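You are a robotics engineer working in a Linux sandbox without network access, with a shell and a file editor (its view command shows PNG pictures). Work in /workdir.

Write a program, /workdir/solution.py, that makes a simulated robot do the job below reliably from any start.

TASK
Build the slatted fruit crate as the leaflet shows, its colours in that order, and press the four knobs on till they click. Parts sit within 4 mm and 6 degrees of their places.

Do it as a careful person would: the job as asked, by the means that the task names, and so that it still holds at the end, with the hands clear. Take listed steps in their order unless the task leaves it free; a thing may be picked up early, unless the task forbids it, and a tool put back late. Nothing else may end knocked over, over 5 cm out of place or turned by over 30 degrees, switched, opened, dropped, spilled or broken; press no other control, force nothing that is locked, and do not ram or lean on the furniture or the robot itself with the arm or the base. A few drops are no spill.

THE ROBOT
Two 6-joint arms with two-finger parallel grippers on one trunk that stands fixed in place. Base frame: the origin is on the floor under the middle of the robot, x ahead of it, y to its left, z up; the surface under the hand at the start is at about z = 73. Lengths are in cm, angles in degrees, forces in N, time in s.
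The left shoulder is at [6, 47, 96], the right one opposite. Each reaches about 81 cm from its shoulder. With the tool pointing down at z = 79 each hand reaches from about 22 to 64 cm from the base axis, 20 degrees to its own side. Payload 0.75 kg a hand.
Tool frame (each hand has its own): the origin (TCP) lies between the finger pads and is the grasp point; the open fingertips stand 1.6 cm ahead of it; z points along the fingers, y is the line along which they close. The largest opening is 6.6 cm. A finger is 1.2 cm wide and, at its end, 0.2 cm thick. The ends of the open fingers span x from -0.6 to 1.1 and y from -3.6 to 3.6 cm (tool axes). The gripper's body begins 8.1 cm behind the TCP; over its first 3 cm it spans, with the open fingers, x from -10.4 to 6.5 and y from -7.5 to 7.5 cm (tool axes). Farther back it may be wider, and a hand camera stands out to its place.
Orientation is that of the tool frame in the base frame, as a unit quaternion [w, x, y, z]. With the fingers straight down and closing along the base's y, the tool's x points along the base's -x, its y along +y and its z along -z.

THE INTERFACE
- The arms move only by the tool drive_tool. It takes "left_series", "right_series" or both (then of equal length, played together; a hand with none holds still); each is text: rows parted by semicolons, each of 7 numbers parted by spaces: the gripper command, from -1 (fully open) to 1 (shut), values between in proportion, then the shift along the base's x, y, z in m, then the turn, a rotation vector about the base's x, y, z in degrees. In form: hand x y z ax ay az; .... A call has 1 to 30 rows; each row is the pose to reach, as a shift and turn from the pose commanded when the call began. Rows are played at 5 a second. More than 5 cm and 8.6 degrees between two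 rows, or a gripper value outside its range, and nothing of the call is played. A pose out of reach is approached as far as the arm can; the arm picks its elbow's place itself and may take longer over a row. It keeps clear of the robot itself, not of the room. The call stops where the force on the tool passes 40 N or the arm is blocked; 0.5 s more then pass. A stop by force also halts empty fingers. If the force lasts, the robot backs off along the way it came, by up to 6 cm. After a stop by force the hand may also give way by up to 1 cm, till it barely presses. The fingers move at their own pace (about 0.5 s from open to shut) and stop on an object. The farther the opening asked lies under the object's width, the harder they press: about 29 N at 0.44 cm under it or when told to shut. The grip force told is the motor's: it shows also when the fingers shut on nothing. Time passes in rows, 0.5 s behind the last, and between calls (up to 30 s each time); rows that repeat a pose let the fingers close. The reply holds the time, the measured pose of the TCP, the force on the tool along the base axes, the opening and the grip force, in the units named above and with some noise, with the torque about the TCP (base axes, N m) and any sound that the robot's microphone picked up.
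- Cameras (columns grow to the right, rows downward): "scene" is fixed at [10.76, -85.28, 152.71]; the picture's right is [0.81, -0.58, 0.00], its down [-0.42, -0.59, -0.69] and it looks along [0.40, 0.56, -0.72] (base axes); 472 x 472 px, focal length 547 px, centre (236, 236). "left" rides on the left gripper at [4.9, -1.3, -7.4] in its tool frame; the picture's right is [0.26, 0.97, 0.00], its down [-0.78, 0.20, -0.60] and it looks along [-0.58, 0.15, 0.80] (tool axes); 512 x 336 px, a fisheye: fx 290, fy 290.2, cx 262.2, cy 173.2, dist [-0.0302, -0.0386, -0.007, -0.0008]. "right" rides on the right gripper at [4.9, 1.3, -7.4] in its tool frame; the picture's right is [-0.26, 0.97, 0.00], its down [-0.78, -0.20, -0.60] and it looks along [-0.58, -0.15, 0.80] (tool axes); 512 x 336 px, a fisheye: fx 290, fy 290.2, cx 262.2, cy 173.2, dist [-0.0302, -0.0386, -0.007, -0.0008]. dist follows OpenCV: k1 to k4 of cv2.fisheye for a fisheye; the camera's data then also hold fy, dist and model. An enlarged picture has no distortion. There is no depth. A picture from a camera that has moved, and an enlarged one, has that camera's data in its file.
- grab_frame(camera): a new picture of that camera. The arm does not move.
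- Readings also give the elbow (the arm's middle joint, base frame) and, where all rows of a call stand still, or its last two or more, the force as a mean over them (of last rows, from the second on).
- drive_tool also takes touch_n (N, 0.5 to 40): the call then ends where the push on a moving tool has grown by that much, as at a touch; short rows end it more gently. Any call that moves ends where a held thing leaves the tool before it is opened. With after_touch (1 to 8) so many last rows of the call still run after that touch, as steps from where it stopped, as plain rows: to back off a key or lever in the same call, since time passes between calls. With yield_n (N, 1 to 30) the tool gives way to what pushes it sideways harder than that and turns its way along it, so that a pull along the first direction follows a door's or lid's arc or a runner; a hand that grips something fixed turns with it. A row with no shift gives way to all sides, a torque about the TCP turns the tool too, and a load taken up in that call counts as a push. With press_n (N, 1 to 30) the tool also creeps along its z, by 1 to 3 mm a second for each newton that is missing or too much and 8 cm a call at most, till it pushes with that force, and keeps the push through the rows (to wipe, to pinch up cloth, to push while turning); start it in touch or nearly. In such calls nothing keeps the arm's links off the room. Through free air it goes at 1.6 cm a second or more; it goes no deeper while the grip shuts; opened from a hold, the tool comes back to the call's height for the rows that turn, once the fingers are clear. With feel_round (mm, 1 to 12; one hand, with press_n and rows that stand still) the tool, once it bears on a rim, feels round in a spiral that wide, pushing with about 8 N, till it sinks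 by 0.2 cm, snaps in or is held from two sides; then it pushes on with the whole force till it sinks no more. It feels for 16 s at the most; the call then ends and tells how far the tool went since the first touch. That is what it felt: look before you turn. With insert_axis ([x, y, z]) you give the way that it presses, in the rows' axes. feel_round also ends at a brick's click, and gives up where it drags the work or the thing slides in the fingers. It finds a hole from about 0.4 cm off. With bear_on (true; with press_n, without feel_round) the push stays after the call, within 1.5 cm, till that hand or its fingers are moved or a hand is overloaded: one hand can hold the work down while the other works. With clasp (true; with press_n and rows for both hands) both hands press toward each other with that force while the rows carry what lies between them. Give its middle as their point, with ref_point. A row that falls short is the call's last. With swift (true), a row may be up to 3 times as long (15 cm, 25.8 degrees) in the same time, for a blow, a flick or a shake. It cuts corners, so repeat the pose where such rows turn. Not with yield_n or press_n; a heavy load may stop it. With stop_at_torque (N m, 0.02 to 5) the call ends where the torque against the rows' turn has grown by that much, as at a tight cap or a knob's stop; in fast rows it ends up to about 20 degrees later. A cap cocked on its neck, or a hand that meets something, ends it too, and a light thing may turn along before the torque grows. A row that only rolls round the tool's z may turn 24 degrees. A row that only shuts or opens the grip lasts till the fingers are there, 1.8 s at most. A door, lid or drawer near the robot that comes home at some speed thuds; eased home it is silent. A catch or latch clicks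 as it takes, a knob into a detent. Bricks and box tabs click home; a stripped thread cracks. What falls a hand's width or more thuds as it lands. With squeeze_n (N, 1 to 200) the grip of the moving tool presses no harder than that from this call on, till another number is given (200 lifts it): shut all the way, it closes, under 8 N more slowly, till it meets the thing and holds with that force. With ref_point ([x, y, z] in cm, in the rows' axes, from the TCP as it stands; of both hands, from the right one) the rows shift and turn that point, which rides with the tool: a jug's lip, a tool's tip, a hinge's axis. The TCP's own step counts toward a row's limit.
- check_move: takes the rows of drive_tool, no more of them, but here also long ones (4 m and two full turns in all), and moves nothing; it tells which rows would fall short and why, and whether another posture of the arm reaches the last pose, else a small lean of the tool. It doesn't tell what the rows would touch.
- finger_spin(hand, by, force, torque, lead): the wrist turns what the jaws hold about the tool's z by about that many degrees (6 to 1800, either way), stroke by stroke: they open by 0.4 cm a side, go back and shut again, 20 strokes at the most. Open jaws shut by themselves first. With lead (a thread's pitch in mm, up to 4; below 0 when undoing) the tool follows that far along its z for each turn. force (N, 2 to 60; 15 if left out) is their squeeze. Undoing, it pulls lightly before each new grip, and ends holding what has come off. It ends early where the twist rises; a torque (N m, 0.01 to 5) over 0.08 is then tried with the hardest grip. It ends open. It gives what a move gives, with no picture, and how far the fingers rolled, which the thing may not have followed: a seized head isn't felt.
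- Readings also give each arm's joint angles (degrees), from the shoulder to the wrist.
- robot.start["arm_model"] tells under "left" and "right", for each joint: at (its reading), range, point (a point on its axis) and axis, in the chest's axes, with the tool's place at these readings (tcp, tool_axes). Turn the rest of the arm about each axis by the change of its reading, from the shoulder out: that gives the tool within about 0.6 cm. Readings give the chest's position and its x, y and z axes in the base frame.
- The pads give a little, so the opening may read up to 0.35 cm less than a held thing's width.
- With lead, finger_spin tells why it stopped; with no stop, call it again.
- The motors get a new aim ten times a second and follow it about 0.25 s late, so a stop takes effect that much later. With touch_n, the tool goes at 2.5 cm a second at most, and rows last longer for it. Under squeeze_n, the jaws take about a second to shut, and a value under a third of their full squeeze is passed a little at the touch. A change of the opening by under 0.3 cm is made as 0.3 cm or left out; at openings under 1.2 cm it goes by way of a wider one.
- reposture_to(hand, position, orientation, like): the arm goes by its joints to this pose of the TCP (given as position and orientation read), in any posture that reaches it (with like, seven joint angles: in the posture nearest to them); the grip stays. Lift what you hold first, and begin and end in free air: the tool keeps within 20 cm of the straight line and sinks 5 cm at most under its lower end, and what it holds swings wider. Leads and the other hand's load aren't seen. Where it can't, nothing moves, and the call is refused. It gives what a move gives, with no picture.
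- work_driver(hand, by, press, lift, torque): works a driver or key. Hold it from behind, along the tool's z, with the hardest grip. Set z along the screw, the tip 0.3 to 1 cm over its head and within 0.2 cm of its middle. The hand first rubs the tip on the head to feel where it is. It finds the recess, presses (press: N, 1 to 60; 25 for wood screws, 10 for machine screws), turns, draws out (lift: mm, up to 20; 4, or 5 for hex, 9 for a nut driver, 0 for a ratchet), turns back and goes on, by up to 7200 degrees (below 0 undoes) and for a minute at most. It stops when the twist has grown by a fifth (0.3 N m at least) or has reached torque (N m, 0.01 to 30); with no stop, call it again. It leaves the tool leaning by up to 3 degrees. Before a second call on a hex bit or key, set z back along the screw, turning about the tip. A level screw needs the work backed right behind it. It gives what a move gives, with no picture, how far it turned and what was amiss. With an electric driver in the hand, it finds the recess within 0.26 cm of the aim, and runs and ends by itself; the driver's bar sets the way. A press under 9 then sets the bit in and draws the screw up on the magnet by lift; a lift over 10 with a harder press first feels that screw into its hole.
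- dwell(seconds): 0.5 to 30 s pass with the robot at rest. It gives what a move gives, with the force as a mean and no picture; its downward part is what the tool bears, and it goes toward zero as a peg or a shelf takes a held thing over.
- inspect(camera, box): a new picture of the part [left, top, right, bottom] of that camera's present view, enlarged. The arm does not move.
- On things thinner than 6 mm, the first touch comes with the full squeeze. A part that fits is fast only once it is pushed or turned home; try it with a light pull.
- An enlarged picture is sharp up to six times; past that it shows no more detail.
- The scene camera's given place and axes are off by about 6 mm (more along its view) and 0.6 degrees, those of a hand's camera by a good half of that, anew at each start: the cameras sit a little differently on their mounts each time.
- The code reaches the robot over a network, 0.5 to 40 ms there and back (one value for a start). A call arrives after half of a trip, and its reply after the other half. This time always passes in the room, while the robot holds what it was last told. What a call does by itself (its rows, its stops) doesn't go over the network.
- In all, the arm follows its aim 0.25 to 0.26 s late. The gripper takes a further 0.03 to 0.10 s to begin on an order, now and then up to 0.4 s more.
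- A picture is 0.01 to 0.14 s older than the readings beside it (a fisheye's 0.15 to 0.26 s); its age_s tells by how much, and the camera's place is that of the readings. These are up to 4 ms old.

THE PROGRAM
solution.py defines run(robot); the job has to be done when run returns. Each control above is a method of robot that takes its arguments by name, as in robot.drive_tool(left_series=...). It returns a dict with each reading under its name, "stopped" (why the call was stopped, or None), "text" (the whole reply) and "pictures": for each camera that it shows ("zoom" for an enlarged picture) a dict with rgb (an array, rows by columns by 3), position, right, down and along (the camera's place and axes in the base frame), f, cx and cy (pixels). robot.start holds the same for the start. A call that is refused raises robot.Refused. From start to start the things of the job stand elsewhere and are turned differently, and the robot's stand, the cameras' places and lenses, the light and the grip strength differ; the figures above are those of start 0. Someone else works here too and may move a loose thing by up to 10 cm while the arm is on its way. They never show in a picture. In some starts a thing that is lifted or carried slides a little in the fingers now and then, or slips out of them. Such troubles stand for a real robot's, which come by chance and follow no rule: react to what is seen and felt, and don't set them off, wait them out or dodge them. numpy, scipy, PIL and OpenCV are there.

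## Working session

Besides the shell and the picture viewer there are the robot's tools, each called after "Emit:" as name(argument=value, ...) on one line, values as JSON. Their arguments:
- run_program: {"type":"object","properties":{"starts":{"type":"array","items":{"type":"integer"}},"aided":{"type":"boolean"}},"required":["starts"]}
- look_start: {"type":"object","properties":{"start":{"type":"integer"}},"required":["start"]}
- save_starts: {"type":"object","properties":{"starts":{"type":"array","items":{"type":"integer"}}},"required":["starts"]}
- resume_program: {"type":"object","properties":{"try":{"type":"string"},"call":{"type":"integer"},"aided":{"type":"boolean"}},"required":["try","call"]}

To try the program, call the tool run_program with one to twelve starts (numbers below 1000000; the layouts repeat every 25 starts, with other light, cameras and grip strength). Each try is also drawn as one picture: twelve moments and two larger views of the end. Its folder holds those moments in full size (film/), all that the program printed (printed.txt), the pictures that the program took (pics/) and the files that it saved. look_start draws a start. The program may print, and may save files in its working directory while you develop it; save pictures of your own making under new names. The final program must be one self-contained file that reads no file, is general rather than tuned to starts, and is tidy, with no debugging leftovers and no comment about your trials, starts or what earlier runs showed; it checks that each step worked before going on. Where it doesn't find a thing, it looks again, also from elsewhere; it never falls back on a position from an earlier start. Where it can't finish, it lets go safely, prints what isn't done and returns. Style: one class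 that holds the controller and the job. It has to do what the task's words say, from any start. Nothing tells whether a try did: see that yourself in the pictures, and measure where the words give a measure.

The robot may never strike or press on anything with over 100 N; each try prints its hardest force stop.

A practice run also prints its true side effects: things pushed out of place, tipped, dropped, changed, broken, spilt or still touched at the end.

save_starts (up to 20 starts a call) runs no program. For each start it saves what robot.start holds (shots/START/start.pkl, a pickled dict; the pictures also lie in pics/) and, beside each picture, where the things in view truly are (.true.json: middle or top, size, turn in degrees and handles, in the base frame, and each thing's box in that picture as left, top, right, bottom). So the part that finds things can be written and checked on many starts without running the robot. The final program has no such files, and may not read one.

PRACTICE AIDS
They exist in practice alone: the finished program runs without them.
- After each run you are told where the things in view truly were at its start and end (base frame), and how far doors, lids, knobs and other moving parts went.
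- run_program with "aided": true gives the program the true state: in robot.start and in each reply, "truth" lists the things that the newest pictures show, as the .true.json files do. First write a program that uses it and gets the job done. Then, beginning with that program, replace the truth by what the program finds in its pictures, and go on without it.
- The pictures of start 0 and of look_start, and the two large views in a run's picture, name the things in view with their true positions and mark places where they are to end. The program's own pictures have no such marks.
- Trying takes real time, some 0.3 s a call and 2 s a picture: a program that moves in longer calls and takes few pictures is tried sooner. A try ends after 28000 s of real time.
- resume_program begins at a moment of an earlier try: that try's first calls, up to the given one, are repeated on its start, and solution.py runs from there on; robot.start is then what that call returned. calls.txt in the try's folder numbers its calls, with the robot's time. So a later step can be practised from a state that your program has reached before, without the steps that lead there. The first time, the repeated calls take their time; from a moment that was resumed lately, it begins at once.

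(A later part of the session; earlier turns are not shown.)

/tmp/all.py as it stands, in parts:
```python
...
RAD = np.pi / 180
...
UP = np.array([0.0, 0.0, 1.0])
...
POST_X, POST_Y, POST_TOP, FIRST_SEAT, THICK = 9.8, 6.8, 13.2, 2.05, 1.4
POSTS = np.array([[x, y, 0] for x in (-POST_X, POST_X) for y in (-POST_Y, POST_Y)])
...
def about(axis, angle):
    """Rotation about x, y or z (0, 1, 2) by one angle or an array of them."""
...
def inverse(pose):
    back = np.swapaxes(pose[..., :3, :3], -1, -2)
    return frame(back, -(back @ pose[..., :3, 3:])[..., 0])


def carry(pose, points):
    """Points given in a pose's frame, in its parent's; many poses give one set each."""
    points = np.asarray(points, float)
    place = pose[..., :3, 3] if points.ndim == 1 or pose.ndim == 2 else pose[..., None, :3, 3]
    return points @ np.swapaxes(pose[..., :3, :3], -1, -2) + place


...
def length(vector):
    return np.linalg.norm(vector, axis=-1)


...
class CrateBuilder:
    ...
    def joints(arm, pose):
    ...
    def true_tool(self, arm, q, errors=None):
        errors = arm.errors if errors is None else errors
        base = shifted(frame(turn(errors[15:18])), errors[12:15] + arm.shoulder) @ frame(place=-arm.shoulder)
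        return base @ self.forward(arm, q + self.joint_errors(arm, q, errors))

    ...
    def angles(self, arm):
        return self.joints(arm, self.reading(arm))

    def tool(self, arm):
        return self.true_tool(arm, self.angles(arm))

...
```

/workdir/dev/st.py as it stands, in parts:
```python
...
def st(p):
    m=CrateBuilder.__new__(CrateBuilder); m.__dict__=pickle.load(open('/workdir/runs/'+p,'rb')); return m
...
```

```bash
cd /workdir; grep -n "" runs/019_start21/log.txt | sed -n 1,110p | cut -c1-200; ls runs/019_start21 | head -30; sed -n 232,246p runs/019_start21/calls.txt | cut -c1-400
```

```text
1:[0 t0] recover
2:   grip 6.6 6.6 0.1
3:     lead z 105.58 err [ 0.11 -0.11 -0.18] [-0.34  0.11 -0.11] F [ -9.8 -13.5  -7.9]
4:   grip 6.6 6.6 0.0
5:     lead z 103.97 err [ 0.01 -0.04 -0.84] [ 0.57  0.34 -0.  ] F [-1.3  1.7 -7.3]
6:     lead z 108.00 err [0.05 0.33 1.24] [ 1.7  -0.4  -0.19] F [6.1 2.4 5.4]
7:     lead z 102.00 err [ 0.07 -0.3   0.29] [-0.23 -0.3  -0.1 ] F [  9.2 -12.4   4. ]
8:     lead z 98.00 err [-0.03  0.4  -0.12] [-0.04  1.01  0.19] F [-9.8  9.7 -3.1]
9:     lead z 98.00 err [-0.05 -0.04  0.28] [-1.14  1.98  0.19] F [11.9 -5.9  1.2]
10:     lead z 97.00 err [-0.16 -0.09 -0.03] [-0.45  1.67  0.4 ] F [-15.3   9.7  -5.6]
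11:     lead z 98.00 err [ 0.15  0.11 -0.14] [ 0.5   2.56 -0.31] F [-12.2  17.6  -5.9]
12:     lead z 95.00 err [ 0.28 -0.1   0.13] [-0.17  2.25  1.17] F [ 13.  -11.1   1.5]
13:     lead z 93.00 err [-0.11  0.14  0.38] [ 0.82 -0.28  0.28] F [ 9.6 -8.2  0.3]
14:     lead z 99.00 err [-0.26 -0.05 -0.4 ] [ 0.12  2.26 -0.39] F [-8.9  8.8 -4.2]
15:     lead z 94.00 err [0.08 0.04 0.16] [ 1.4   3.01 -0.46] F [-11.1   4.9  -2.7]
16:     lead z 108.00 err [ 0.39 -0.18  0.91] [0.13 2.07 0.53] F [ 8.2 -2.4  3.8]
17:     lead z 102.00 err [-0.13 -0.22 -1.  ] [-1.72  0.92  0.46] F [ -6.1 -10.4  -4.5]
18:     lead z 102.00 err [0.41 0.27 0.21] [ 0.88 -0.48 -0.42] F [8.5 5.9 2.4]
19:     lead z 99.00 err [-0.45 -0.31 -0.6 ] [-0.56  0.93  0.09] F [ -9.9 -11.   -3.7]
20:     lead z 98.00 err [ 0.28 -0.01  0.31] [ 0.4   1.77 -0.43] F [11.6  8.6  0.9]
21:     lead z 97.00 err [-0.16  0.03 -0.24] [ 0.28  2.16 -0.06] F [-13.  -10.7  -5.2]
22:     lead z 99.00 err [0.22 0.52 0.03] [-0.08 -0.22  0.27] F [13.9  2.1  2.5]
23:     lead z 98.00 err [0.21 0.   0.49] [-0.5   0.16  0.27] F [11.7 -4.3  2.1]
24:     lead z 99.00 err [-0.32 -0.2  -0.08] [-1.14  1.62 -0.1 ] F [-10.5   1.2  -5.1]
25:     lead z 100.00 err [0.26 0.05 0.38] [-0.25 -1.05 -0.21] F [ 9.6 -1.   2. ]
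26:     lead z 95.00 err [-0.53 -0.64 -0.49] [-0.86  0.92  0.03] F [-10.   -3.3  -1.7]
27:     lead z 98.00 err [ 0.42  0.29 -0.11] [-2.15  0.88  0.84] F [-1.2 -1.2 -7.4]
28:     lead z 98.00 err [-0.22 -0.05 -0.35] [-0.68 -0.52  0.62] F [-12.4 -15.3  -5.8]
29:     lead z 93.00 err [0.64 0.02 0.62] [ 0.76  1.17 -1.33] F [9.1 7.1 0.3]
30:     lead z 93.00 err [-0.77 -0.09 -0.24] [-1.45  1.48  0.46] F [-11.2  -2.8  -0.3]
31:     lead z 98.00 err [ 0.22 -0.07 -0.47] [-2.53  2.1  -0.27] F [-15.  -18.9  -6.1]
32:     lead z 84.04 err [-0.03  0.15  0.35] [-1.38  2.48 -0.2 ] F [1.7 4.2 3.7]
33:     lead z 82.13 err [ 0.21 -0.01  0.48] [-1.5  -0.26  0.29] F [3.2 2.8 3.8]
34:     lead z 84.04 err [-0.25 -0.47 -0.25] [-2.36  0.35  0.86] F [ -5.  -12.6   0.1]
35:   oriented with 3
36:[100 t143] study [28.02 -3.49 75.06] [0. 0. 1.] True
37:     lead z 82.11 err [0.02 0.32 0.36] [-2.02  1.89  0.1 ] F [2.3 2.3 3.9]
38:     lead z 82.11 err [-0.1   0.23  0.18] [-1.2   0.08  0.22] F [ 7.   8.7 -5.2]
39:     lead z 84.02 err [-0.16 -0.33 -0.28] [-2.01  0.14  0.38] F [ -3.6 -10.1  -0.3]
40:   oriented with 3
41:[112 t156] study [ 26.87 -11.2   75.02] [0. 0. 1.] True
42:     lead z 82.10 err [ 0.    0.04 -0.02] [-1.82  1.73  0.25] F [4.2 3.7 3.3]
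43:     lead z 84.01 err [ 0.16  0.31 -0.38] [-1.29  0.33  1.  ] F [ 9.4 11.9 -3.1]
44:     lead z 84.01 err [-0.11 -0.5  -0.31] [-2.88  0.08  0.06] F [ 0.8 -0.3 -4.8]
45:   oriented with 3
46:[124 t171] study [35.56 -9.32 75.04] [0. 0. 1.] True
47:     lead z 82.15 err [0.   0.53 0.31] [0.65 0.68 0.09] F [2.9 2.5 4.8]
48:     lead z 86.41 err [ 0.12 -0.16  0.26] [-0.62 -0.59  0.29] F [3.2 4.1 4.6]
49:   oriented with 2
50:[132 t179] study [59.45 -9.25 74.93] [0. 0. 1.] True
51:[132 t179] survey 18 mat [ 42.   -13.67] crate [ 46.66 -13.74] minq 0.75 built 0
52:[132 t179] pick right short wood [ 50.39 -30.74  74.61] roll -0 z [ 0.21 -0.01 -0.98] off -0.2 cost 3.7
53:     lead z 81.42 err [0.05 0.2  0.73] [ 0.45  0.57 -0.47] F [3.7 0.3 3.7]
54:   fit#0 short loose q 0.92 n 63 d [-0.2   0.   -0.17  0.68 -0.04  0.01]
55:     lead z 78.95 err [-0.17 -0.06  0.09] [0.03 0.02 0.23] F [3.5 1.4 3. ]
56:     lead z 77.55 err [-0.27 -0.07 -0.36] [-0.15  0.47  0.24] F [-7.1 -4.3  3.9]
57:     lead z 76.65 err [-0.11 -0.01 -0.09] [ 0.09  0.34 -0.23] F [-10.3  -4.2   4.1]
58:     lead z 76.15 err [0.2  0.08 0.13] [ 0.11 -0.48 -0.02] F [-5.9 -2.8  4.1]
59:     lead z 75.85 err [0.09 0.03 0.15] [ 0.09 -0.49 -0.04] F [3.3 1.  4.2]
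60:     lead z 75.75 err [-0.02  0.02  0.07] [-0.   -0.14 -0.17] F [-3.5 -3.7  6.4]
61:   sink -> 0.07
62:   grip 0 2.08 30.5
63:     lead z 79.81 err [-0.3  -0.32 -1.01] [-0.45  1.22  0.25] F [-2.7 -0.1 -7.2]
64:   fit#1 short held q 0.92 n 51 d [-0.19 -0.1   0.17 -0.13  0.06  0.26]
65:[145 t193] put [ 57.96 -57.41  75.02] [-0.15 -0.14 -0.98]
66:     lead z 78.52 err [0.11 0.26 0.47] [-1.71  2.48 -0.37] F [4.1 1.  2.2]
67:     lead z 76.82 err [-0.03 -0.08 -0.2 ] [-0.09  0.25 -0.31] F [16.8 -2.6 -4.1]
68:     lead z 75.92 err [ 0.08 -0.06  0.27] [ 0.1  -0.53  0.08] F [4.1 0.7 2.9]
69:     lead z 75.42 err [-0.04  0.24 -0.29] [-0.06  0.32  0.57] F [-19.9   1.3   4.7]
70:     lead z 75.12 err [-0.04 -0.13  0.02] [-0.03  0.05 -0.19] F [-10.4   1.7   2.9]
71:   sink -> 0.12
72:   grip 3.5 3.5 0.2
73:     lead z 80.59 err [-0.2  -0.02 -0.82] [-0.11  0.86  0.06] F [-2.4  0.1 -5.3]
74:   fit#2 short loose q 0.92 n 63 d [ 0.07  0.02 -0.03  0.56 -0.05  0.07]
75:[154 t203] pick right short wood [ 32.38 -29.89  74.61] roll -0 z [ 0.  0. -1.] off -2.6 cost 3.3
76:     lead z 81.25 err [0.42 0.26 1.51] [-2.27 -0.38 -0.1 ] F [2.7 1.  5.2]
77:   fit#3 short loose q 0.92 n 87 d [-0.03  0.04  0.04 -0.   -0.    0.01]
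78:     lead z 78.99 err [0.13 0.06 0.36] [-0.19 -0.16  0.17] F [2.1 1.4 4. ]
79:     lead z 77.59 err [-0.03 -0.12 -0.06] [ 0.02 -0.04  0.15] F [3.2 2.  4.7]
80:     lead z 76.69 err [-0.16 -0.14 -0.2 ] [-0.03  0.38 -0.13] F [-5.2 -3.1  4.6]
81:     lead z 76.19 err [ 0.03  0.01 -0.03] [ 0.23 -0.34 -0.28] F [-3.5 -3.1  4.8]
82:     lead z 75.89 err [-0.13 -0.08  0.03] [-0.19  0.37  0.07] F [-7.3 -4.6  2.7]
83:     lead z 75.79 err [ 0.11 -0.    0.02] [-0.01 -0.23  0.4 ] F [-3.  -2.2  3.9]
84:   sink -> 0.02
85:   grip 0 2.08 30.9
86:     lead z 79.80 err [-0.34 -0.2  -0.2 ] [-0.35  0.76 -0.21] F [-2.2 -0.6 -8.2]
87:   fit#4 short held q 0.88 n 81 d [ 0.13  0.12 -0.04 -0.02 -0.23  0.25]
88:[168 t222] put [ 30.9  -20.24  75.91] [ 0.  0. -1.]
89:     lead z 79.41 err [0.26 0.09 0.59] [ 0.99  1.47 -0.2 ] F [1.2 2.5 4.5]
90:     lead z 77.71 err [ 0.1   0.02 -0.25] [0.27 0.08 0.01] F [1.7 1.5 5. ]
91:     lead z 76.81 err [ 0.03 -0.08 -0.1 ] [-0.35 -0.01  0.22] F [ 1.5 -0.2  4.6]
92:     lead z 76.31 err [ 0.04 -0.    0.01] [-0.21 -0.04  0.28] F [2.5 1.  3.8]
93:     lead z 76.01 err [0.03 0.11 0.07] [ 0.09 -0.23  0.09] F [2.5 1.9 4.5]
94:   sink -> 0.17
95:   grip 3.5 3.5 0.1
96:     lead z 81.56 err [-0.28 -0.25 -0.5 ] [-0.41  1.02 -0.14] F [-2.1 -0.8 -6.6]
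97:   fit#5 short loose q 0.93 n 83 d [-0.18 -0.07  0.01 -0.07 -0.02  0.31]
98:[178 t238] pick right knob red [35.56 -9.32 75.04] roll 0 z [ 0.  0. -1.] off -0.0 cost 3.0
99:     lead z 81.49 err [0.27 0.1  0.03] [-2.72 -0.13 -0.12] F [2.7 3.3 3.9]
100:   fit#6 knob loose q 0.93 n 32 d [ 0.07  0.11 -0.16  0.04 -0.01  0.02]
101:     lead z 79.03 err [ 0.09 -0.04  0.07] [-0.12  0.3  -0.07] F [1.9 3.4 3.7]
102:     lead z 77.63 err [-0.13  0.01  0.03] [ 0.07 -0.26 -0.19] F [2.8 3.5 4. ]
103:     lead z 76.73 err [-0.09 -0.15 -0.16] [-0.15 -0.03 -0.25] F [-3.7 -4.   3.2]
104:     lead z 76.23 err [-0.07 -0.07 -0.03] [-0.01  0.04  0.31] F [-3.9 -5.   4. ]
105:     lead z 75.93 err [-0.15 -0.08 -0.21] [-0.06  0.5   0.18] F [-8.3 -9.4  4.2]
106:     lead z 75.83 err [ 0.08  0.23 -0.01] [ 0.28 -0.24  0.07] F [ 1.5 -0.1 -2.9]
107:   sink -> -0.01
108:   grip 0 2.15 30.8
109:     lead z 79.85 err [-0.16 -0.3  -0.63] [-1.04  0.89  0.01] F [-2.  -1.5 -6.8]
110:   fit#7 knob held q 0.92 n 26 d [ 0.11  0.13  0.13  0.01 -0.01 -0.  ]
calls.txt
film
film.png
fits.pkl
last.pkl
log.txt
pics
printed.txt
solution.py
state0.pkl
state1049.pkl
state1276.pkl
state132.pkl
state242.pkl
state343.pkl
state421.pkl
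state505.pkl
state627.pkl
state707.pkl
state804.pkl
state884.pkl
state979.pkl
studies.pkl
views294.pkl
views88.pkl
232 304.1 s drive_tool
233 305.0 s drive_tool
234 306.3 s drive_tool
235 307.4 s dwell
236 307.4 s grab_frame
237 313.6 s drive_tool
238 314.7 s dwell
239 314.7 s grab_frame
240 314.7 s inspect
241 315.4 s drive_tool
242 316.5 s drive_tool
243 317.2 s drive_tool
244 318.1 s drive_tool
245 322.1 s drive_tool
246 324.4 s drive_tool
```

```bash
cd /workdir; grep -n "" runs/019_start21/log.txt | sed -n 110,260p | cut -c1-200; ls runs/019_start21/pics | sed -n 1,200p | grep png | tr '\n' ' ' | cut -c1-3000
```

```text
110:   fit#7 knob held q 0.92 n 26 d [ 0.11  0.13  0.13  0.01 -0.01 -0.  ]
111:[194 t256] put [ 45.   -45.74  75.92] [ 0. -0. -1.]
112:     lead z 79.42 err [0.38 0.48 1.05] [-1.84  2.94 -0.45] F [2.7 0.6 3.5]
113:     lead z 77.72 err [-0.08  0.06  0.01] [-0.17 -0.03 -0.09] F [3.5 0.4 3.9]
114:     lead z 76.82 err [-0.06  0.07 -0.  ] [-0.05 -0.3   0.32] F [-1.6 -0.1  4.4]
115:     lead z 76.32 err [-0.28  0.08 -0.17] [ 0.25  0.34 -0.16] F [-6.1  0.3  3.9]
116:     lead z 76.02 err [-0.16 -0.02 -0.03] [ 0.02  0.37 -0.05] F [-10.7  -1.4   4. ]
117:   sink -> 0.07
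118:   grip 3.5 3.53 0.0
119:     lead z 81.48 err [-0.31 -0.05 -0.53] [-0.01  0.63 -0.02] F [-1.4 -0.9 -8. ]
120:     lead z 82.11 err [0.23 0.22 0.45] [ 0.82  3.17 -0.26] F [-15.    2.7   1.3]
121:     lead z 84.02 err [ 0.28 -0.13  0.19] [-0.76  2.62  1.27] F [12.   0.5 -2.2]
122:     lead z 86.36 err [-0.11 -0.01 -0.34] [-1.56  2.25 -0.12] F [-14.8  -5.8  -0.4]
123:   oriented with 3
124:[213 t283] study [ 44.28 -45.58  75.02] [0. 0. 1.] True
125:[213 t283] pull [ 46.66 -13.74] [ 43.5 -21.5] 87 87 [1.95 6.8  2.67] [ 0.34  0.   -0.94]
126:     lead z 82.64 err [ 0.08 -0.01  0.55] [-1.94  2.22  0.18] F [2.6 2.4 3.9]
127:   fit#8 crate loose q 0.86 n 234 d [ 0.07 -0.01 -0.05 -0.03  0.    0.04]
128:     lead z 79.78 err [-0.14 -0.18 -0.17] [0.12 0.15 0.15] F [2.7 2.5 4. ]
129:     lead z 78.38 err [-0.22 -0.19 -0.2 ] [-0.45  0.21 -0.24] F [-7.7 -6.7  3.9]
130:     lead z 77.48 err [ 0.05 -0.14 -0.17] [-0.14  0.11 -0.05] F [-8.2 -7.5  4.1]
131:     lead z 76.98 err [-0.01  0.12  0.12] [ 0.26 -0.03  0.07] F [-8.2 -8.4  3.3]
132:     lead z 76.68 err [0.14 0.19 0.12] [ 0.36 -0.51 -0.12] F [-4.6 -4.3  3.4]
133:     lead z 76.58 err [ 0.06 -0.06 -0.03] [-0.  -0.   0.3] F [-5.6 -5.   4.4]
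134:   sink -> -0.03
135:   grip 0 2.15 17.8
136:     lead z 76.64 err [ 0.14  0.3  -0.06] [0.22 0.03 0.06] F [ 9.2  9.7 -4. ]
137:     lead z 76.64 err [-0.12 -0.08 -0.08] [0.11 0.18 0.11] F [ 9.5  9.2 -3.3]
138:     lead z 76.64 err [-0.05  0.07 -0.09] [-0.35  0.02 -0.37] F [ 9.3  8.5 -4.4]
139:     lead z 76.64 err [-0.09 -0.01 -0.08] [-0.19  0.11  0.43] F [ 9.4  8.2 -5.7]
140:     lead z 76.64 err [ 0.02 -0.11 -0.08] [ 0.02  0.02 -0.04] F [ 9.5  7.7 -7.4]
141:     lead z 76.64 err [-0.02 -0.01 -0.1 ] [-0.1  -0.13  0.06] F [ 9.8  7.3 -6.9]
142:     lead z 76.64 err [0.16 0.05 0.07] [ 0.01  0.34 -0.53] F [ 8.1  6.7 -9.5]
143:     lead z 76.64 err [-0.1   0.05  0.04] [ 0.26 -0.06  0.17] F [ 9.   6.3 -8.5]
144:   grip 4.2 4.16 0.1
145:     lead z 88.88 err [-0.04 -0.24 -0.24] [0.03 0.37 0.04] F [-1.  -0.9 -6. ]
146:   fit#9 crate loose q 0.86 n 246 d [ 0.28  0.01 -0.02 -0.08  0.02  0.92]
147:[236 t307] pick right knob red [59.45 -9.25 74.93] roll 0 z [ 0.14  0.82 -0.56] off -0.0 cost 4.8
148:     lead z 81.37 err [ 0.14  0.32 -0.16] [-0.32 -0.09 -0.83] F [-2.1 -0.7  2.9]
149:   fit#10 knob loose q 0.79 n 19 d [ 0.06  0.07  0.07 -0.07  0.01 -0.05]
150:     lead z 79.14 err [-0.08  0.02  0.23] [-0.04 -0.25  0.04] F [2.9 1.9 3. ]
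151:   !reply {'stops so far': 1, 'stopped in row 1 (right hand)': 'the arm was blocked; the commanded pose is now the measured one'}
152:[242] SETBACK the right arm stopped in row 1 (right hand): the arm was blocked; the commanded pose is now the measured one play<lead<sink<pick<move<make_room<work<build<main<run<<module><_run_c
153:[242 t316] recover
154:   !reply {'stops so far': 1}
155:   grip 4.9 4.85 0.1
156:   !reply {'stops so far': 1}
157:     lead z 82.40 err [ 0.02  0.08 -0.22] [-0.03  0.42  0.26] F [15.4  8.2 -6.4]
158:   !reply {'stops so far': 1}
159:     lead z 108.00 err [0.92 0.57 1.97] [-0.74 -1.42  2.02] F [7.1 3.8 4.6]
160:   !reply {'stops so far': 1}
161:     lead z 102.00 err [ 0.19  0.16 -1.1 ] [ 1.16  0.71 -0.35] F [-6.9  9.6 -3.1]
162:   !reply {'stops so far': 1}
163:   !reply {'stops so far': 1}
164:     lead z 98.00 err [ 0.12 -0.38  0.24] [-0.48  2.37  0.32] F [11.9 -6.   2. ]
165:   !reply {'stops so far': 1}
166:   !reply {'stops so far': 1}
167:     lead z 98.00 err [-0.09  0.08 -0.27] [ 1.86  2.   -0.09] F [-14.2  20.1  -7.2]
168:   !reply {'stops so far': 1}
169:   !reply {'stops so far': 1}
170:     lead z 93.00 err [0.11 0.25 0.29] [0.11 1.89 0.09] F [ 9.  -8.3 -0.2]
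171:   !reply {'stops so far': 1}
172:   !reply {'stops so far': 1}
173:     lead z 94.00 err [-0.23 -0.01 -0.11] [ 1.7   1.   -0.51] F [-12.6   5.6  -2.9]
174:   !reply {'stops so far': 1}
175:   !reply {'stops so far': 1}
176:     lead z 108.00 err [ 0.46 -0.42  0.87] [-0.22  2.31  0.12] F [ 8.9 -3.7  4.3]
177:   !reply {'stops so far': 1}
178:     lead z 102.00 err [-0.33 -0.19 -0.83] [-1.61  0.49  0.32] F [ -6.7 -11.   -3.2]
179:   !reply {'stops so far': 1}
180:   !reply {'stops so far': 1}
181:     lead z 99.00 err [ 0.03 -0.09 -0.2 ] [ 0.39  0.81 -0.46] F [ -9.5 -10.9  -3.4]
182:   !reply {'stops so far': 1}
183:   !reply {'stops so far': 1}
184:     lead z 97.00 err [-0.1   0.04  0.24] [-1.41  2.85 -0.14] F [-9.1 -6.1 -1.8]
185:   !reply {'stops so far': 1}
186:   !reply {'stops so far': 1}
187:     lead z 98.00 err [0.43 0.07 0.35] [-0.69  0.36  0.48] F [11.3 -3.1  2.8]
188:   !reply {'stops so far': 1}
189:   !reply {'stops so far': 1}
190:     lead z 100.00 err [-0.09  0.17  0.38] [-1.1   1.02  0.54] F [10.  -1.7  1.5]
191:   !reply {'stops so far': 1}
192:   !reply {'stops so far': 1}
193:     lead z 98.00 err [-0.24 -0.04 -0.61] [-1.19  1.58 -0.15] F [-10.6  -4.4  -1.9]
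194:   !reply {'stops so far': 1}
195:   !reply {'stops so far': 1}
196:     lead z 93.00 err [ 0.12 -0.14  0.49] [ 0.81  0.12 -0.41] F [2.5 1.2 3.8]
197:   !reply {'stops so far': 1}
198:   !reply {'stops so far': 1}
199:     lead z 98.00 err [ 0.08 -0.1  -0.7 ] [-0.96  2.   -0.25] F [-12.7 -17.4  -4.8]
200:   !reply {'stops so far': 1}
201:   !reply {'stops so far': 1}
202:     lead z 84.02 err [-0.04  0.02  0.33] [-1.53  2.56 -0.46] F [1.8 3.8 3.6]
203:   !reply {'stops so far': 1}
204:   !reply {'stops so far': 1}
205:     lead z 82.11 err [ 0.06 -0.09  0.21] [-1.7  -0.29  0.17] F [1.3 0.9 4. ]
206:   !reply {'stops so far': 1}
207:   !reply {'stops so far': 1}
208:     lead z 84.02 err [-0.27 -0.11 -0.29] [-2.37  0.25  0.77] F [ -4.4 -12.9   0.6]
209:   !reply {'stops so far': 1}
210:   oriented with 3
211:[306 t409] study [28.04 -3.48 75.05] [0. 0. 1.] True
212:   !reply {'stops so far': 1}
213:     lead z 84.03 err [ 0.06  0.21 -0.14] [-2.64  0.81 -0.62] F [ 5.   9.2 -4.6]
214:   !reply {'stops so far': 1}
215:   !reply {'stops so far': 1}
216:     lead z 82.12 err [-0.28 -0.08  0.2 ] [-1.76 -0.71  0.44] F [ 9.8  9.1 -3.9]
217:   !reply {'stops so far': 1}
218:   !reply {'stops so far': 1}
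219:     lead z 84.03 err [ 0.13  0.08 -0.04] [-2.29  0.75  0.79] F [ 5.3  8.  -4.3]
220:   !reply {'stops so far': 1}
221:   oriented with 3
222:[318 t426] study [ 26.89 -11.25  75.04] [0. 0. 1.] True
223:   !reply {'stops so far': 1}
224:     lead z 82.08 err [-0.19  0.18  0.47] [-0.28  2.6  -0.08] F [4.3 0.2 3.4]
225:   !reply {'stops so far': 1}
226:   !reply {'stops so far': 1}
227:     lead z 83.99 err [0.21 0.24 0.11] [-0.35  2.05  0.77] F [11.2  0.9 -2.6]
228:   !reply {'stops so far': 1}
229:   !reply {'stops so far': 1}
230:     lead z 86.34 err [-0.29 -0.18 -0.34] [-1.07  2.14  0.15] F [-14.9  -5.9   0.1]
231:   !reply {'stops so far': 1}
232:   oriented with 3
233:[330 t442] study [ 44.29 -45.59  75.02] [0. 0. 1.] True
234:   !reply {'stops so far': 1}
235:   !reply {'stops so far': 1}
236:     lead z 86.37 err [ 0.03  0.09 -0.17] [-1.66  2.65 -0.07] F [5.1 2.2 3.9]
237:   !reply {'stops so far': 1}
238:   !reply {'stops so far': 1}
239:     lead z 82.11 err [-0.05 -0.19 -1.04] [-1.9   0.76  0.32] F [14.2 13.3 -4. ]
240:   !reply {'stops so far': 1}
241:   !reply {'stops so far': 1}
242:     lead z 86.37 err [0.06 0.09 0.93] [-1.24 -1.02 -0.03] F [2.1 2.7 2.4]
243:   !reply {'stops so far': 1}
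244:   oriented with 3
245:[343 t458] study [59.31 -9.29 74.99] [0. 0. 1.] True
246:[343 t458] survey 18 mat [ 42.   -13.67] crate [ 47.5  -15.59] minq 0.74 built 0
247:[343 t458] pick right short wood [ 32.11 -35.48  74.59] roll -0 z [-0.21  0.01 -0.98] off -0.7 cost 3.7
248:   !reply {'stops so far': 1}
249:     lead z 81.26 err [-0.08  0.14  1.12] [ 0.64 -0.31 -1.36] F [3.5 0.6 4.3]
250:   !reply {'stops so far': 1}
251:   fit#11 short loose q 0.92 n 72 d [-0.11  0.02 -0.1   0.54 -0.07 -0.07]
252:   !reply {'stops so far': 1}
253:     lead z 78.85 err [-0.09  0.06  0.15] [0.45 0.21 0.27] F [-1.8 -1.8  2.5]
254:   !reply {'stops so far': 1}
255:     lead z 77.45 err [-0.01 -0.06 -0.09] [-0.38  0.    0.35] F [4.  1.  4.3]
256:   !reply {'stops so far': 1}
257:     lead z 76.55 err [ 0.06 -0.08  0.04] [-0.15 -0.16 -0.07] F [3.6 2.8 4.8]
258:   !reply {'stops so far': 1}
259:     lead z 76.05 err [-0.03  0.04 -0.14] [ 0.38  0.12 -0.17] F [2.1 1.3 4.3]
260:   !reply {'stops so far': 1}
000_left.png 000_right.png 000_scene.png 009_left.png 012_left.png 016_left.png 019_left.png 024_left.png 028_left.png 031_left.png 035_left.png 039_left.png 044_right.png 045_zoom.png 046_zoom.png 047_zoom.png 048_zoom.png 049_zoom.png 050_zoom.png 051_zoom.png 052_zoom.png 053_zoom.png 057_right.png 060_right.png 064_right.png 067_right.png 071_right.png 074_right.png 078_right.png 081_right.png 085_right.png 088_right.png 092_right.png 095_right.png 099_right.png 1007_right.png 1011_right.png 1024_right.png 1031_right.png 1034_right.png 103_right.png 1045_right.png 1049_right.png 1062_right.png 1069_right.png 1072_right.png 107_right.png 1082_right.png 1086_right.png 108_zoom.png 1096_right.png 1102_right.png 1105_right.png 1106_zoom.png 1116_right.png 1117_zoom.png 111_right.png 1121_right.png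 1122_zoom.png 112_zoom.png 1133_right.png 1134_zoom.png 1138_right.png 1139_zoom.png 1142_right.png 1143_zoom.png 1162_right.png 1163_zoom.png 1167_right.png 1168_zoom.png 116_right.png 1178_right.png 1179_zoom.png 117_zoom.png 1183_right.png 1184_zoom.png 1194_right.png 1195_zoom.png 1199_right.png 1200_zoom.png 1203_right.png 1204_zoom.png 120_right.png 1218_right.png 1219_zoom.png 121_zoom.png 1222_right.png 1223_zoom.png 1233_right.png 1234_zoom.png 1238_right.png 1239_zoom.png 1251_right.png 1252_zoom.png 1256_right.png 1257_zoom.png 125_right.png 1260_right.png 1261_zoom.png 126_zoom.png 
```

```bash
cd /workdir; ls runs/019_start21/pics | grep -E "^(2[2-6][0-9])_.*png" | tr '\n' ' '; ls runs/019_start21/film; python3 - <<'E'
import cv2,glob,numpy as np
fs=sorted(glob.glob('runs/019_start21/pics/2[3-5]?_right.png'))
print(fs)
ims=[cv2.imread(f) for f in fs[:6]]
while len(ims)%2: ims.append(0*ims[0])
cv2.imwrite('/tmp/m.png',np.vstack([np.hstack(ims[i:i+2]) for i in range(0,len(ims),2)]))
E
```

```text
220_zoom.png 231_right.png 232_zoom.png 236_right.png 237_zoom.png 240_right.png 241_zoom.png 246_right.png 265_right.png 269_right.png 00_0s.png
01_42s.png
02_78s.png
03_151s.png
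04_222s.png
05_314s.png
06_442s.png
07_609s.png
08_840s.png
09_981s.png
10_1147s.png
11_1307s.png
['runs/019_start21/pics/231_right.png', 'runs/019_start21/pics/236_right.png', 'runs/019_start21/pics/240_right.png', 'runs/019_start21/pics/246_right.png']
```

View /tmp/m.png

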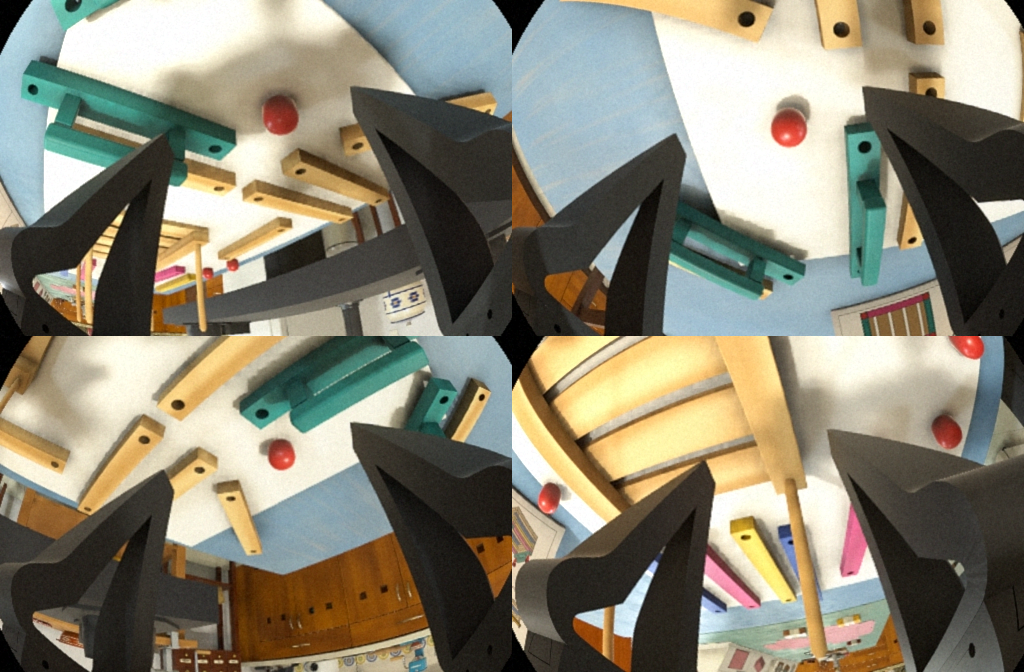

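```bash
cd /workdir; python3 - <<'E'
import cv2,glob,numpy as np
r='runs/019_start21/'
a=cv2.imread(r+'film/05_314s.png'); b=cv2.imread(r+'film/06_442s.png'); print(a.shape)
c=[cv2.imread(r+'pics/%s_right.png'%n) for n in ('265','269')]
top=np.hstack([a,b]); bot=np.hstack(c)
bot=cv2.resize(bot,(top.shape[1],int(bot.shape[0]*top.shape[1]/bot.shape[1])))
cv2.imwrite('/tmp/m.png',np.vstack([top,bot]))
E
```

```text
(400, 640, 3)
```

View /tmp/m.png

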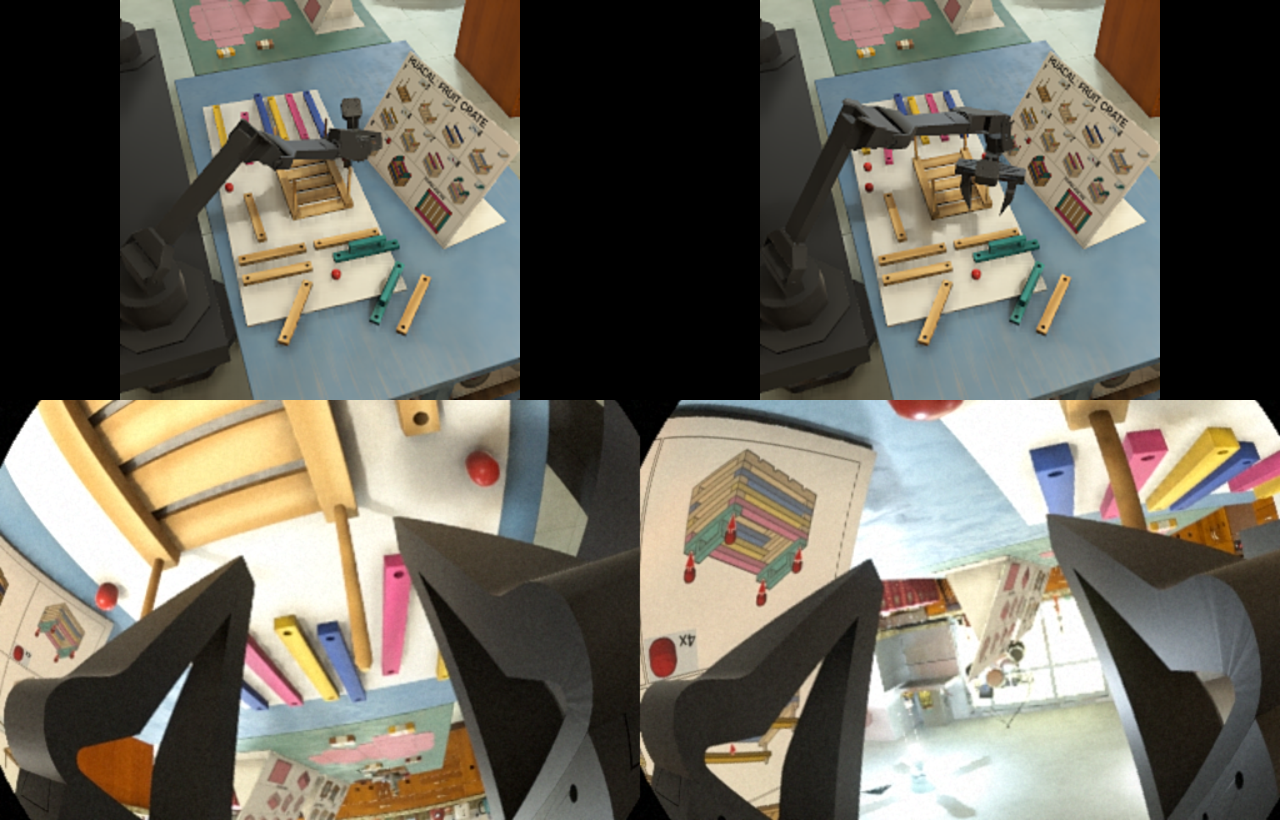

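```bash
cd /workdir; cat dev/st.py; cat dev/build.sh; cat dev/dry.py | head -120; cat dev/ed.py
```

```text
exec(open('/workdir/dev/top.py').read().split("if __name__")[0])
import re,os
def st(p):
    m=CrateBuilder.__new__(CrateBuilder); m.__dict__=pickle.load(open('/workdir/runs/'+p,'rb')); return m
def first(run):
    n=sorted(int(re.findall(r'\d+',f)[-1]) for f in glob.glob(f'/workdir/runs/{run}/state*.pkl'))
    return next(m for m in (st(f'{run}/state{k}.pkl') for k in n) if m.crate)
def latest(s): return sorted(os.path.basename(p) for p in glob.glob(f'/workdir/runs/0*_start{s}') if os.path.exists(p+'/state0.pkl'))[-1]
#!/bin/bash
# usage: build.sh [main.py [state.pkl]]   (no argument: the final program)
cd /workdir; cat src/[a-p]_*.py > solution.py
if [ -n "$1" ]; then echo "RESUME = '$2'" >> solution.py; cat dev/hook.py $1 >> solution.py; fi
python -m py_compile solution.py && wc -l solution.py
# kinematic dry run of the planner on the first map of a start's latest run
exec(open('/workdir/dev/st.py').read())
def desc(m,pl):
    t=pl.tool; h=inverse(pl.hold); tg=pl.goal@h
    return '%s %s/%s from %s roll %3.0f tilt %2.0f off %4.1f -> %s roll %3.0f tilt %2.0f cost %.1f effort %.1f'%(pl.arm.hand[0],pl.part.kind,pl.part.colour,pl.part.pose[:2,3].round(),roll_of(pl.part.pose)/RAD,np.degrees(np.arccos(-t[2,2])),h[0,3],pl.goal[:2,3].round(),roll_of(pl.goal)/RAD,np.degrees(np.arccos(np.clip(-tg[2,2],-1,1))),pl.cost,pl.effort)
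def dry(m,name,V=False):
    t0=time.time(); moves=[]; print('start',name,'views',[len(m.plan_views(p)[1]) for p in m.parts if p.kind=='knob'])
    def move(pl):
        moves.append(pl)
        if V or pl.effort>6 or pl.cost>12: print('  move',[f.name for f in traceback.extract_stack()][-2],m.progress(),desc(m,pl))
        pl.part.pose=pl.rest
    def pull(p):
        g,p=p.grip,p.path; m.crate.pose=p[-1]
        if V: print('  pull',p[0][:2,3],p[-1][:2,3],'after',len(moves))
    def pick(pl):
        if V or pl.cost>4: print('  build',desc(m,pl))
        m.cur=pl.part
    def thread(arm,seat): m.cur.state,m.cur.seat,m.cur.pose='built',seat,m.crate.pose@seat
    def drag(pl):
        p=pl.part; ends=carry(p.pose,spine_of(p.kind)[::10]); k=length(ends-pl.tools[0,:3,3]).argmin(); a=ends[k]+(pl.tools[-1]-pl.tools[0])[:3,3]
        d=unit(ends[1-k]-a); c=a+d*HOLE[p.kind]; print('  drag',pl.arm.hand,p.colour,ends[k][:2],a[:2])
        p.pose=frame(about(2,np.arctan2(d[1],d[0]))@about(0,roll_of(p.pose)),[*c[:2],m.ground(carry(frame(about(2,np.arctan2(d[1],d[0])),c),spine_of(p.kind))).max()+.7])
    m.move,m.pull,m.pick,m.thread,m.drag,m.settle=move,pull,pick,thread,drag,lambda *a:None
    try:
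        if not m.progress(): m.place_crate()
        for step in STEPS:
            if m.free_seats(step): m.make_room(step); m.complete(step)
    except Setback as e: print('  SETBACK',e)
    print('  built',m.progress(),'moves',len(moves),'time %.0f'%(time.time()-t0),flush=True)
import traceback
if __name__=='__main__':
    for s in [a for a in sys.argv[1:] if a!='-v']: dry(st(s) if '/' in s else first(latest(s)),s,'-v' in sys.argv)
def edit(p,*pairs):
    p='/workdir/'+p; s=open(p).read()
    for a,b in pairs:
        if isinstance(a,tuple): i=s.index(a[0]); a=s[i:s.index(a[1],i) if a[1] else None]
        assert s.count(a)==1,(p,a,s.count(a)); s=s.replace(a,b)
    open(p,'w').write(s)
```

```bash
cd /workdir; cat > /tmp/a.py <<'E'
exec(open('dev/st.py').read())
m=st('019_start21/state242.pkl')
np.set_printoptions(precision=2,suppress=True)
a=m.right
print(a.links,a.shoulder,a.crook/RAD)
t=m.tool(a); print(t)
q=m.angles(a); print(q/RAD)
base=about(2,q[0]); elbow=a.shoulder+a.links[0]*(base@about(1,q[1]+a.crook))[:,2]
wrist=t[:3,3]-a.links[2]*t[:3,2]
print('elbow',elbow,'wrist',wrist)
P=carry(m.crate.pose,POSTS+POST_TOP*UP); print(P)
for p in P:
    d=wrist-elbow; s=np.clip((p-elbow)@d/(d@d),0,1); print('fore',s,p-(elbow+s*d), length(p-(elbow+s*d)),'tool',carry(inverse(t),p))
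E
OMP_NUM_THREADS=1 timeout 100 python3 /tmp/a.py
```

```text
(np.float64(30.582872657747505), np.float64(29.99774824882694), np.float64(19.981744168115053)) [  6.02 -47.01  96.  ] 11.23983424232181Traceback (most recent call last):
  File "/tmp/a.py", line 6, in <module>
    t=m.tool(a); print(t)
  File "/tmp/all.py", line 409, in tool
    return self.true_tool(arm, self.angles(arm))
                               ~~~~~~~~~~~^^^^^
  File "/tmp/all.py", line 406, in angles
    return self.joints(arm, self.reading(arm))
                            ~~~~~~~~~~~~^^^^^
  File "/tmp/all.py", line 357, in reading
    w, x, y, z = self.now[arm.hand + "_orientation"]
                 ^^^^^^^^
AttributeError: 'CrateBuilder' object has no attribute 'now'
```

```bash
cd /workdir; cat dev/hook.py | head -120; cat > /tmp/a.py <<'E'
exec(open('dev/st.py').read())
m=st('019_start21/state242.pkl')
np.set_printoptions(precision=2,suppress=True)
a=m.right
t=m.true_tool(a,m.joints(a,a.aim)); print(t)
q=m.joints(a,a.aim); print(q/RAD)
base=about(2,q[0]); elbow=a.shoulder+a.links[0]*(base@about(1,q[1]+a.crook))[:,2]
wrist=t[:3,3]-a.links[2]*t[:3,2]
print('elbow',elbow,'wrist',wrist)
P=carry(m.crate.pose,POSTS+POST_TOP*UP); print(P)
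for p in P:
    d=wrist-elbow; s=np.clip((p-elbow)@d/(d@d),0,1); print('fore',s,p-(elbow+s*d), length(p-(elbow+s*d)),'tool',carry(inverse(t),p))
E
OMP_NUM_THREADS=1 timeout 100 python3 /tmp/a.py
```

```text
# ---- dev instrumentation (never part of the final program)
import pickle, time, traceback, os
np.set_printoptions(precision=2, suppress=True, linewidth=200)
LOG = open('log.txt', 'w'); FITS = []; CALLS = [0]
def log(*w): print(*w, file=LOG, flush=True)
class Counting:
    def __init__(s, r): s.r = r; s.start = r.start; s.Refused = r.Refused
    def __getattr__(s, n):
        f = getattr(s.r, n)
        def g(**k):
            CALLS[0] += 1; r = f(**k)
            if n == 'drive_tool' or n == 'dwell':
                ex = {a: b for a, b in r.items() if a not in s.start and a not in ('pictures', 'truth', 'text') and b and 'joints allow' not in a and 'mean' not in a}
                if ex: log('   !reply', ex)
            return r
        return g
def state(m): return pickle.dumps({k: v for k, v in m.__dict__.items() if k not in ('robot', 'now')})
def wrap_method(name, before=None, after=None):
    f = getattr(CrateBuilder, name)
    def g(m, *a, **k):
        if before: before(m, *a, **k)
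        r = f(m, *a, **k)
        if after: after(m, r, *a, **k)
        return r
    setattr(CrateBuilder, name, g)
_fit = CrateBuilder.fit
def fit(m, part, views, pose, doubt, reaches, *a):
    r = _fit(m, part, views, pose, doubt, reaches, *a)
    if len(views) <= 2:
        d = step_of(inverse(pose) @ r[0]) / [1, 1, 1, RAD, RAD, RAD]
        things = [Record(**{k: v for k, v in t.__dict__.items()}) for t in m.things()]
        me = [i for i, t in enumerate(m.things()) if t is part]
        FITS.append(dict(things=things, me=me[0] if me else None, kind=part.kind, colour=part.colour, views=views, pose=pose, doubt=doubt, reaches=reaches, out=r, balance=m.balance))
        log(f'   fit#{len(FITS)-1} {part.kind} {part.state} q {r[1]:.2f} n {r[2]} d', d)
    return r
CrateBuilder.fit = fit
def T(m): return f"[{CALLS[0]} t{m.now['time']:.0f}]"
def b_pick(m, pl):
    t = pl.tool; log(T(m), 'pick', pl.arm.hand, pl.part.kind, pl.part.colour, pl.part.pose[:3, 3], 'roll %.0f z' % (roll_of(pl.part.pose) / RAD), t[:3, 2], 'off %.1f cost %.1f' % (inverse(pl.hold)[0, 3], pl.cost))
wrap_method('pick', b_pick)
wrap_method('put', lambda m, arm, goal, *a: log(T(m), 'put', goal[:3, 3], goal[:3, 2]))
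wrap_method('pull', lambda m, p: log(T(m), 'pull', p.path[0][:2, 3], p.path[-1][:2, 3], '%.0f %.0f' % (yaw_of(p.path[0]) / RAD, yaw_of(p.path[-1]) / RAD), p.grip[:3, 3], p.grip[:3, 2]))
wrap_method('thread', lambda m, arm, seat: log(T(m), 'thread', seat[:3, 3]))
wrap_method('press', lambda m, p, end, force: log(T(m), 'press', p.kind, end, force), lambda m, r, *a: log('   pressed %.2f' % r, m.clicked))
wrap_method('sink', None, lambda m, r, *a, **k: log('   sink -> %.2f' % r))
wrap_method('settle', lambda m, p, stuck: log(T(m), 'settle', p.kind, p.colour, 'stuck' if stuck else ''))
wrap_method('check_seat', None, lambda m, r, *a: log('   seat', r))
wrap_method('engage', None, lambda m, r, *a: log('   engaged', r))
wrap_method('recover', lambda m: log(T(m), 'recover'))
wrap_method('drag', lambda m, p: log(T(m), 'drag', p.arm.hand, p.part.pose[:3, 3], p.tools[[0, -1], :3, 3].ravel()))
wrap_method('study', None, lambda m, r, k, *a: log(T(m), 'study', k.pose[:3, 3], k.pose[:3, 2], r))
STUDIES = []
wrap_method('orient', None, lambda m, r, k, views: (STUDIES.append((CALLS[0], k.pose.copy(), views, m.balance)), log('   oriented with', len(views))))
_init = Setback.__init__
def s_init(s, w): _init(s, w); log('[%d] SETBACK' % CALLS[0], w, '<'.join(f.name for f in traceback.extract_stack()[::-1] if f.name not in ('g', 's_init'))[:70])
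Setback.__init__ = s_init
wrap_method('grip', None, lambda m, r, arm, o, **k: log('   grip', round(o, 1), r, m.now[arm.hand + '_finger_force']))
def a_lead(m, r, arm, poses, *a, **k):
    g = np.reshape(poses, (-1, 4, 4))[-1]; t = m.tool(arm)
    log('     lead z %.2f err' % g[2, 3], t[:3, 3] - g[:3, 3], turn_of(t[:3, :3] @ g[:3, :3].T) / RAD, 'F', np.array(m.now[arm.hand + '_ft_force']))
wrap_method('lead', None, a_lead)
wrap_method('miss', None, lambda m, r, *a: log('   miss', r.ravel()))
def a_survey(m, r, *a):
    log(T(m), 'survey', len(m.parts), 'mat', m.mat[:2, 3], 'crate', m.crate.pose[:2, 3], 'minq %.2f' % min(getattr(p, 'quality', 1) for p in m.parts), 'built', sum(p.state == 'built' for p in m.parts))
wrap_method('survey', None, a_survey)
def a_tour(m, views, *a): pickle.dump((m.__dict__ | dict(robot=None, now=None), views), open('views%d.pkl' % CALLS[0], 'wb'))
wrap_method('tour', None, a_tour)
def checkpoint(m, *a): open('state%d.pkl' % CALLS[0], 'wb').write(state(m))
wrap_method('complete', checkpoint); wrap_method('place_crate', checkpoint); wrap_method('recover', checkpoint)
def run(robot):
    robot = Counting(robot); t0 = time.time()
    if RESUME:
        m = CrateBuilder.__new__(CrateBuilder); m.__dict__ = pickle.load(open(RESUME, 'rb')); m.robot, m.now = robot, robot.start
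        CALLS[0] = int(RESUME.split('state')[-1][:-4]); robot.start = {**robot.start, 'pictures': robot.grab_frame(camera='scene')['pictures']}
    else: m = CrateBuilder(robot)
    try: main(m)
    except Exception as e:
        log(' < '.join(f'{f.name}:{f.lineno}' for f in traceback.extract_tb(e.__traceback__)[::-1] if f.name != 'g'), repr(e)); print('FAILED', T(m), repr(e))
    print('built', sum(p.state == 'built' for p in m.parts), T(m), 'real %.0f' % (time.time() - t0))
    open('last.pkl', 'wb').write(state(m)); pickle.dump(FITS, open('fits.pkl', 'wb')); pickle.dump(STUDIES, open('studies.pkl', 'wb'))
[[ -0.11  -0.98   0.14  59.21]
 [ -0.55   0.18   0.82 -10.23]
 [ -0.83   0.01  -0.56  77.39]
 [  0.     0.     0.     1.  ]]
[  23.47   62.26   60.56   68.26   47.64 -103.25]
elbow [ 32.92 -35.33 104.69] wrist [ 56.33 -26.53  88.59]
[[ 49.98 -31.22  87.16]
 [ 36.39 -30.81  87.14]
 [ 50.58 -11.63  87.17]
 [ 36.99 -11.22  87.15]]
fore 0.8113204760543342 [-1.93 -3.03 -4.47] 5.733125080362953 tool [  4.45   5.39 -23.92]
fore 0.45600669790268333 [ -7.21   0.51 -10.2 ] 12.502543962411021 tool [  5.71  18.84 -25.53]
fore 1.0 [-5.75 14.9  -1.43] 16.03629935110011 tool [-6.39  8.32 -7.86]
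fore 0.6666515973871658 [-11.54  18.25  -6.81] 22.640925616048733 tool [-5.14 21.77 -9.47]
```

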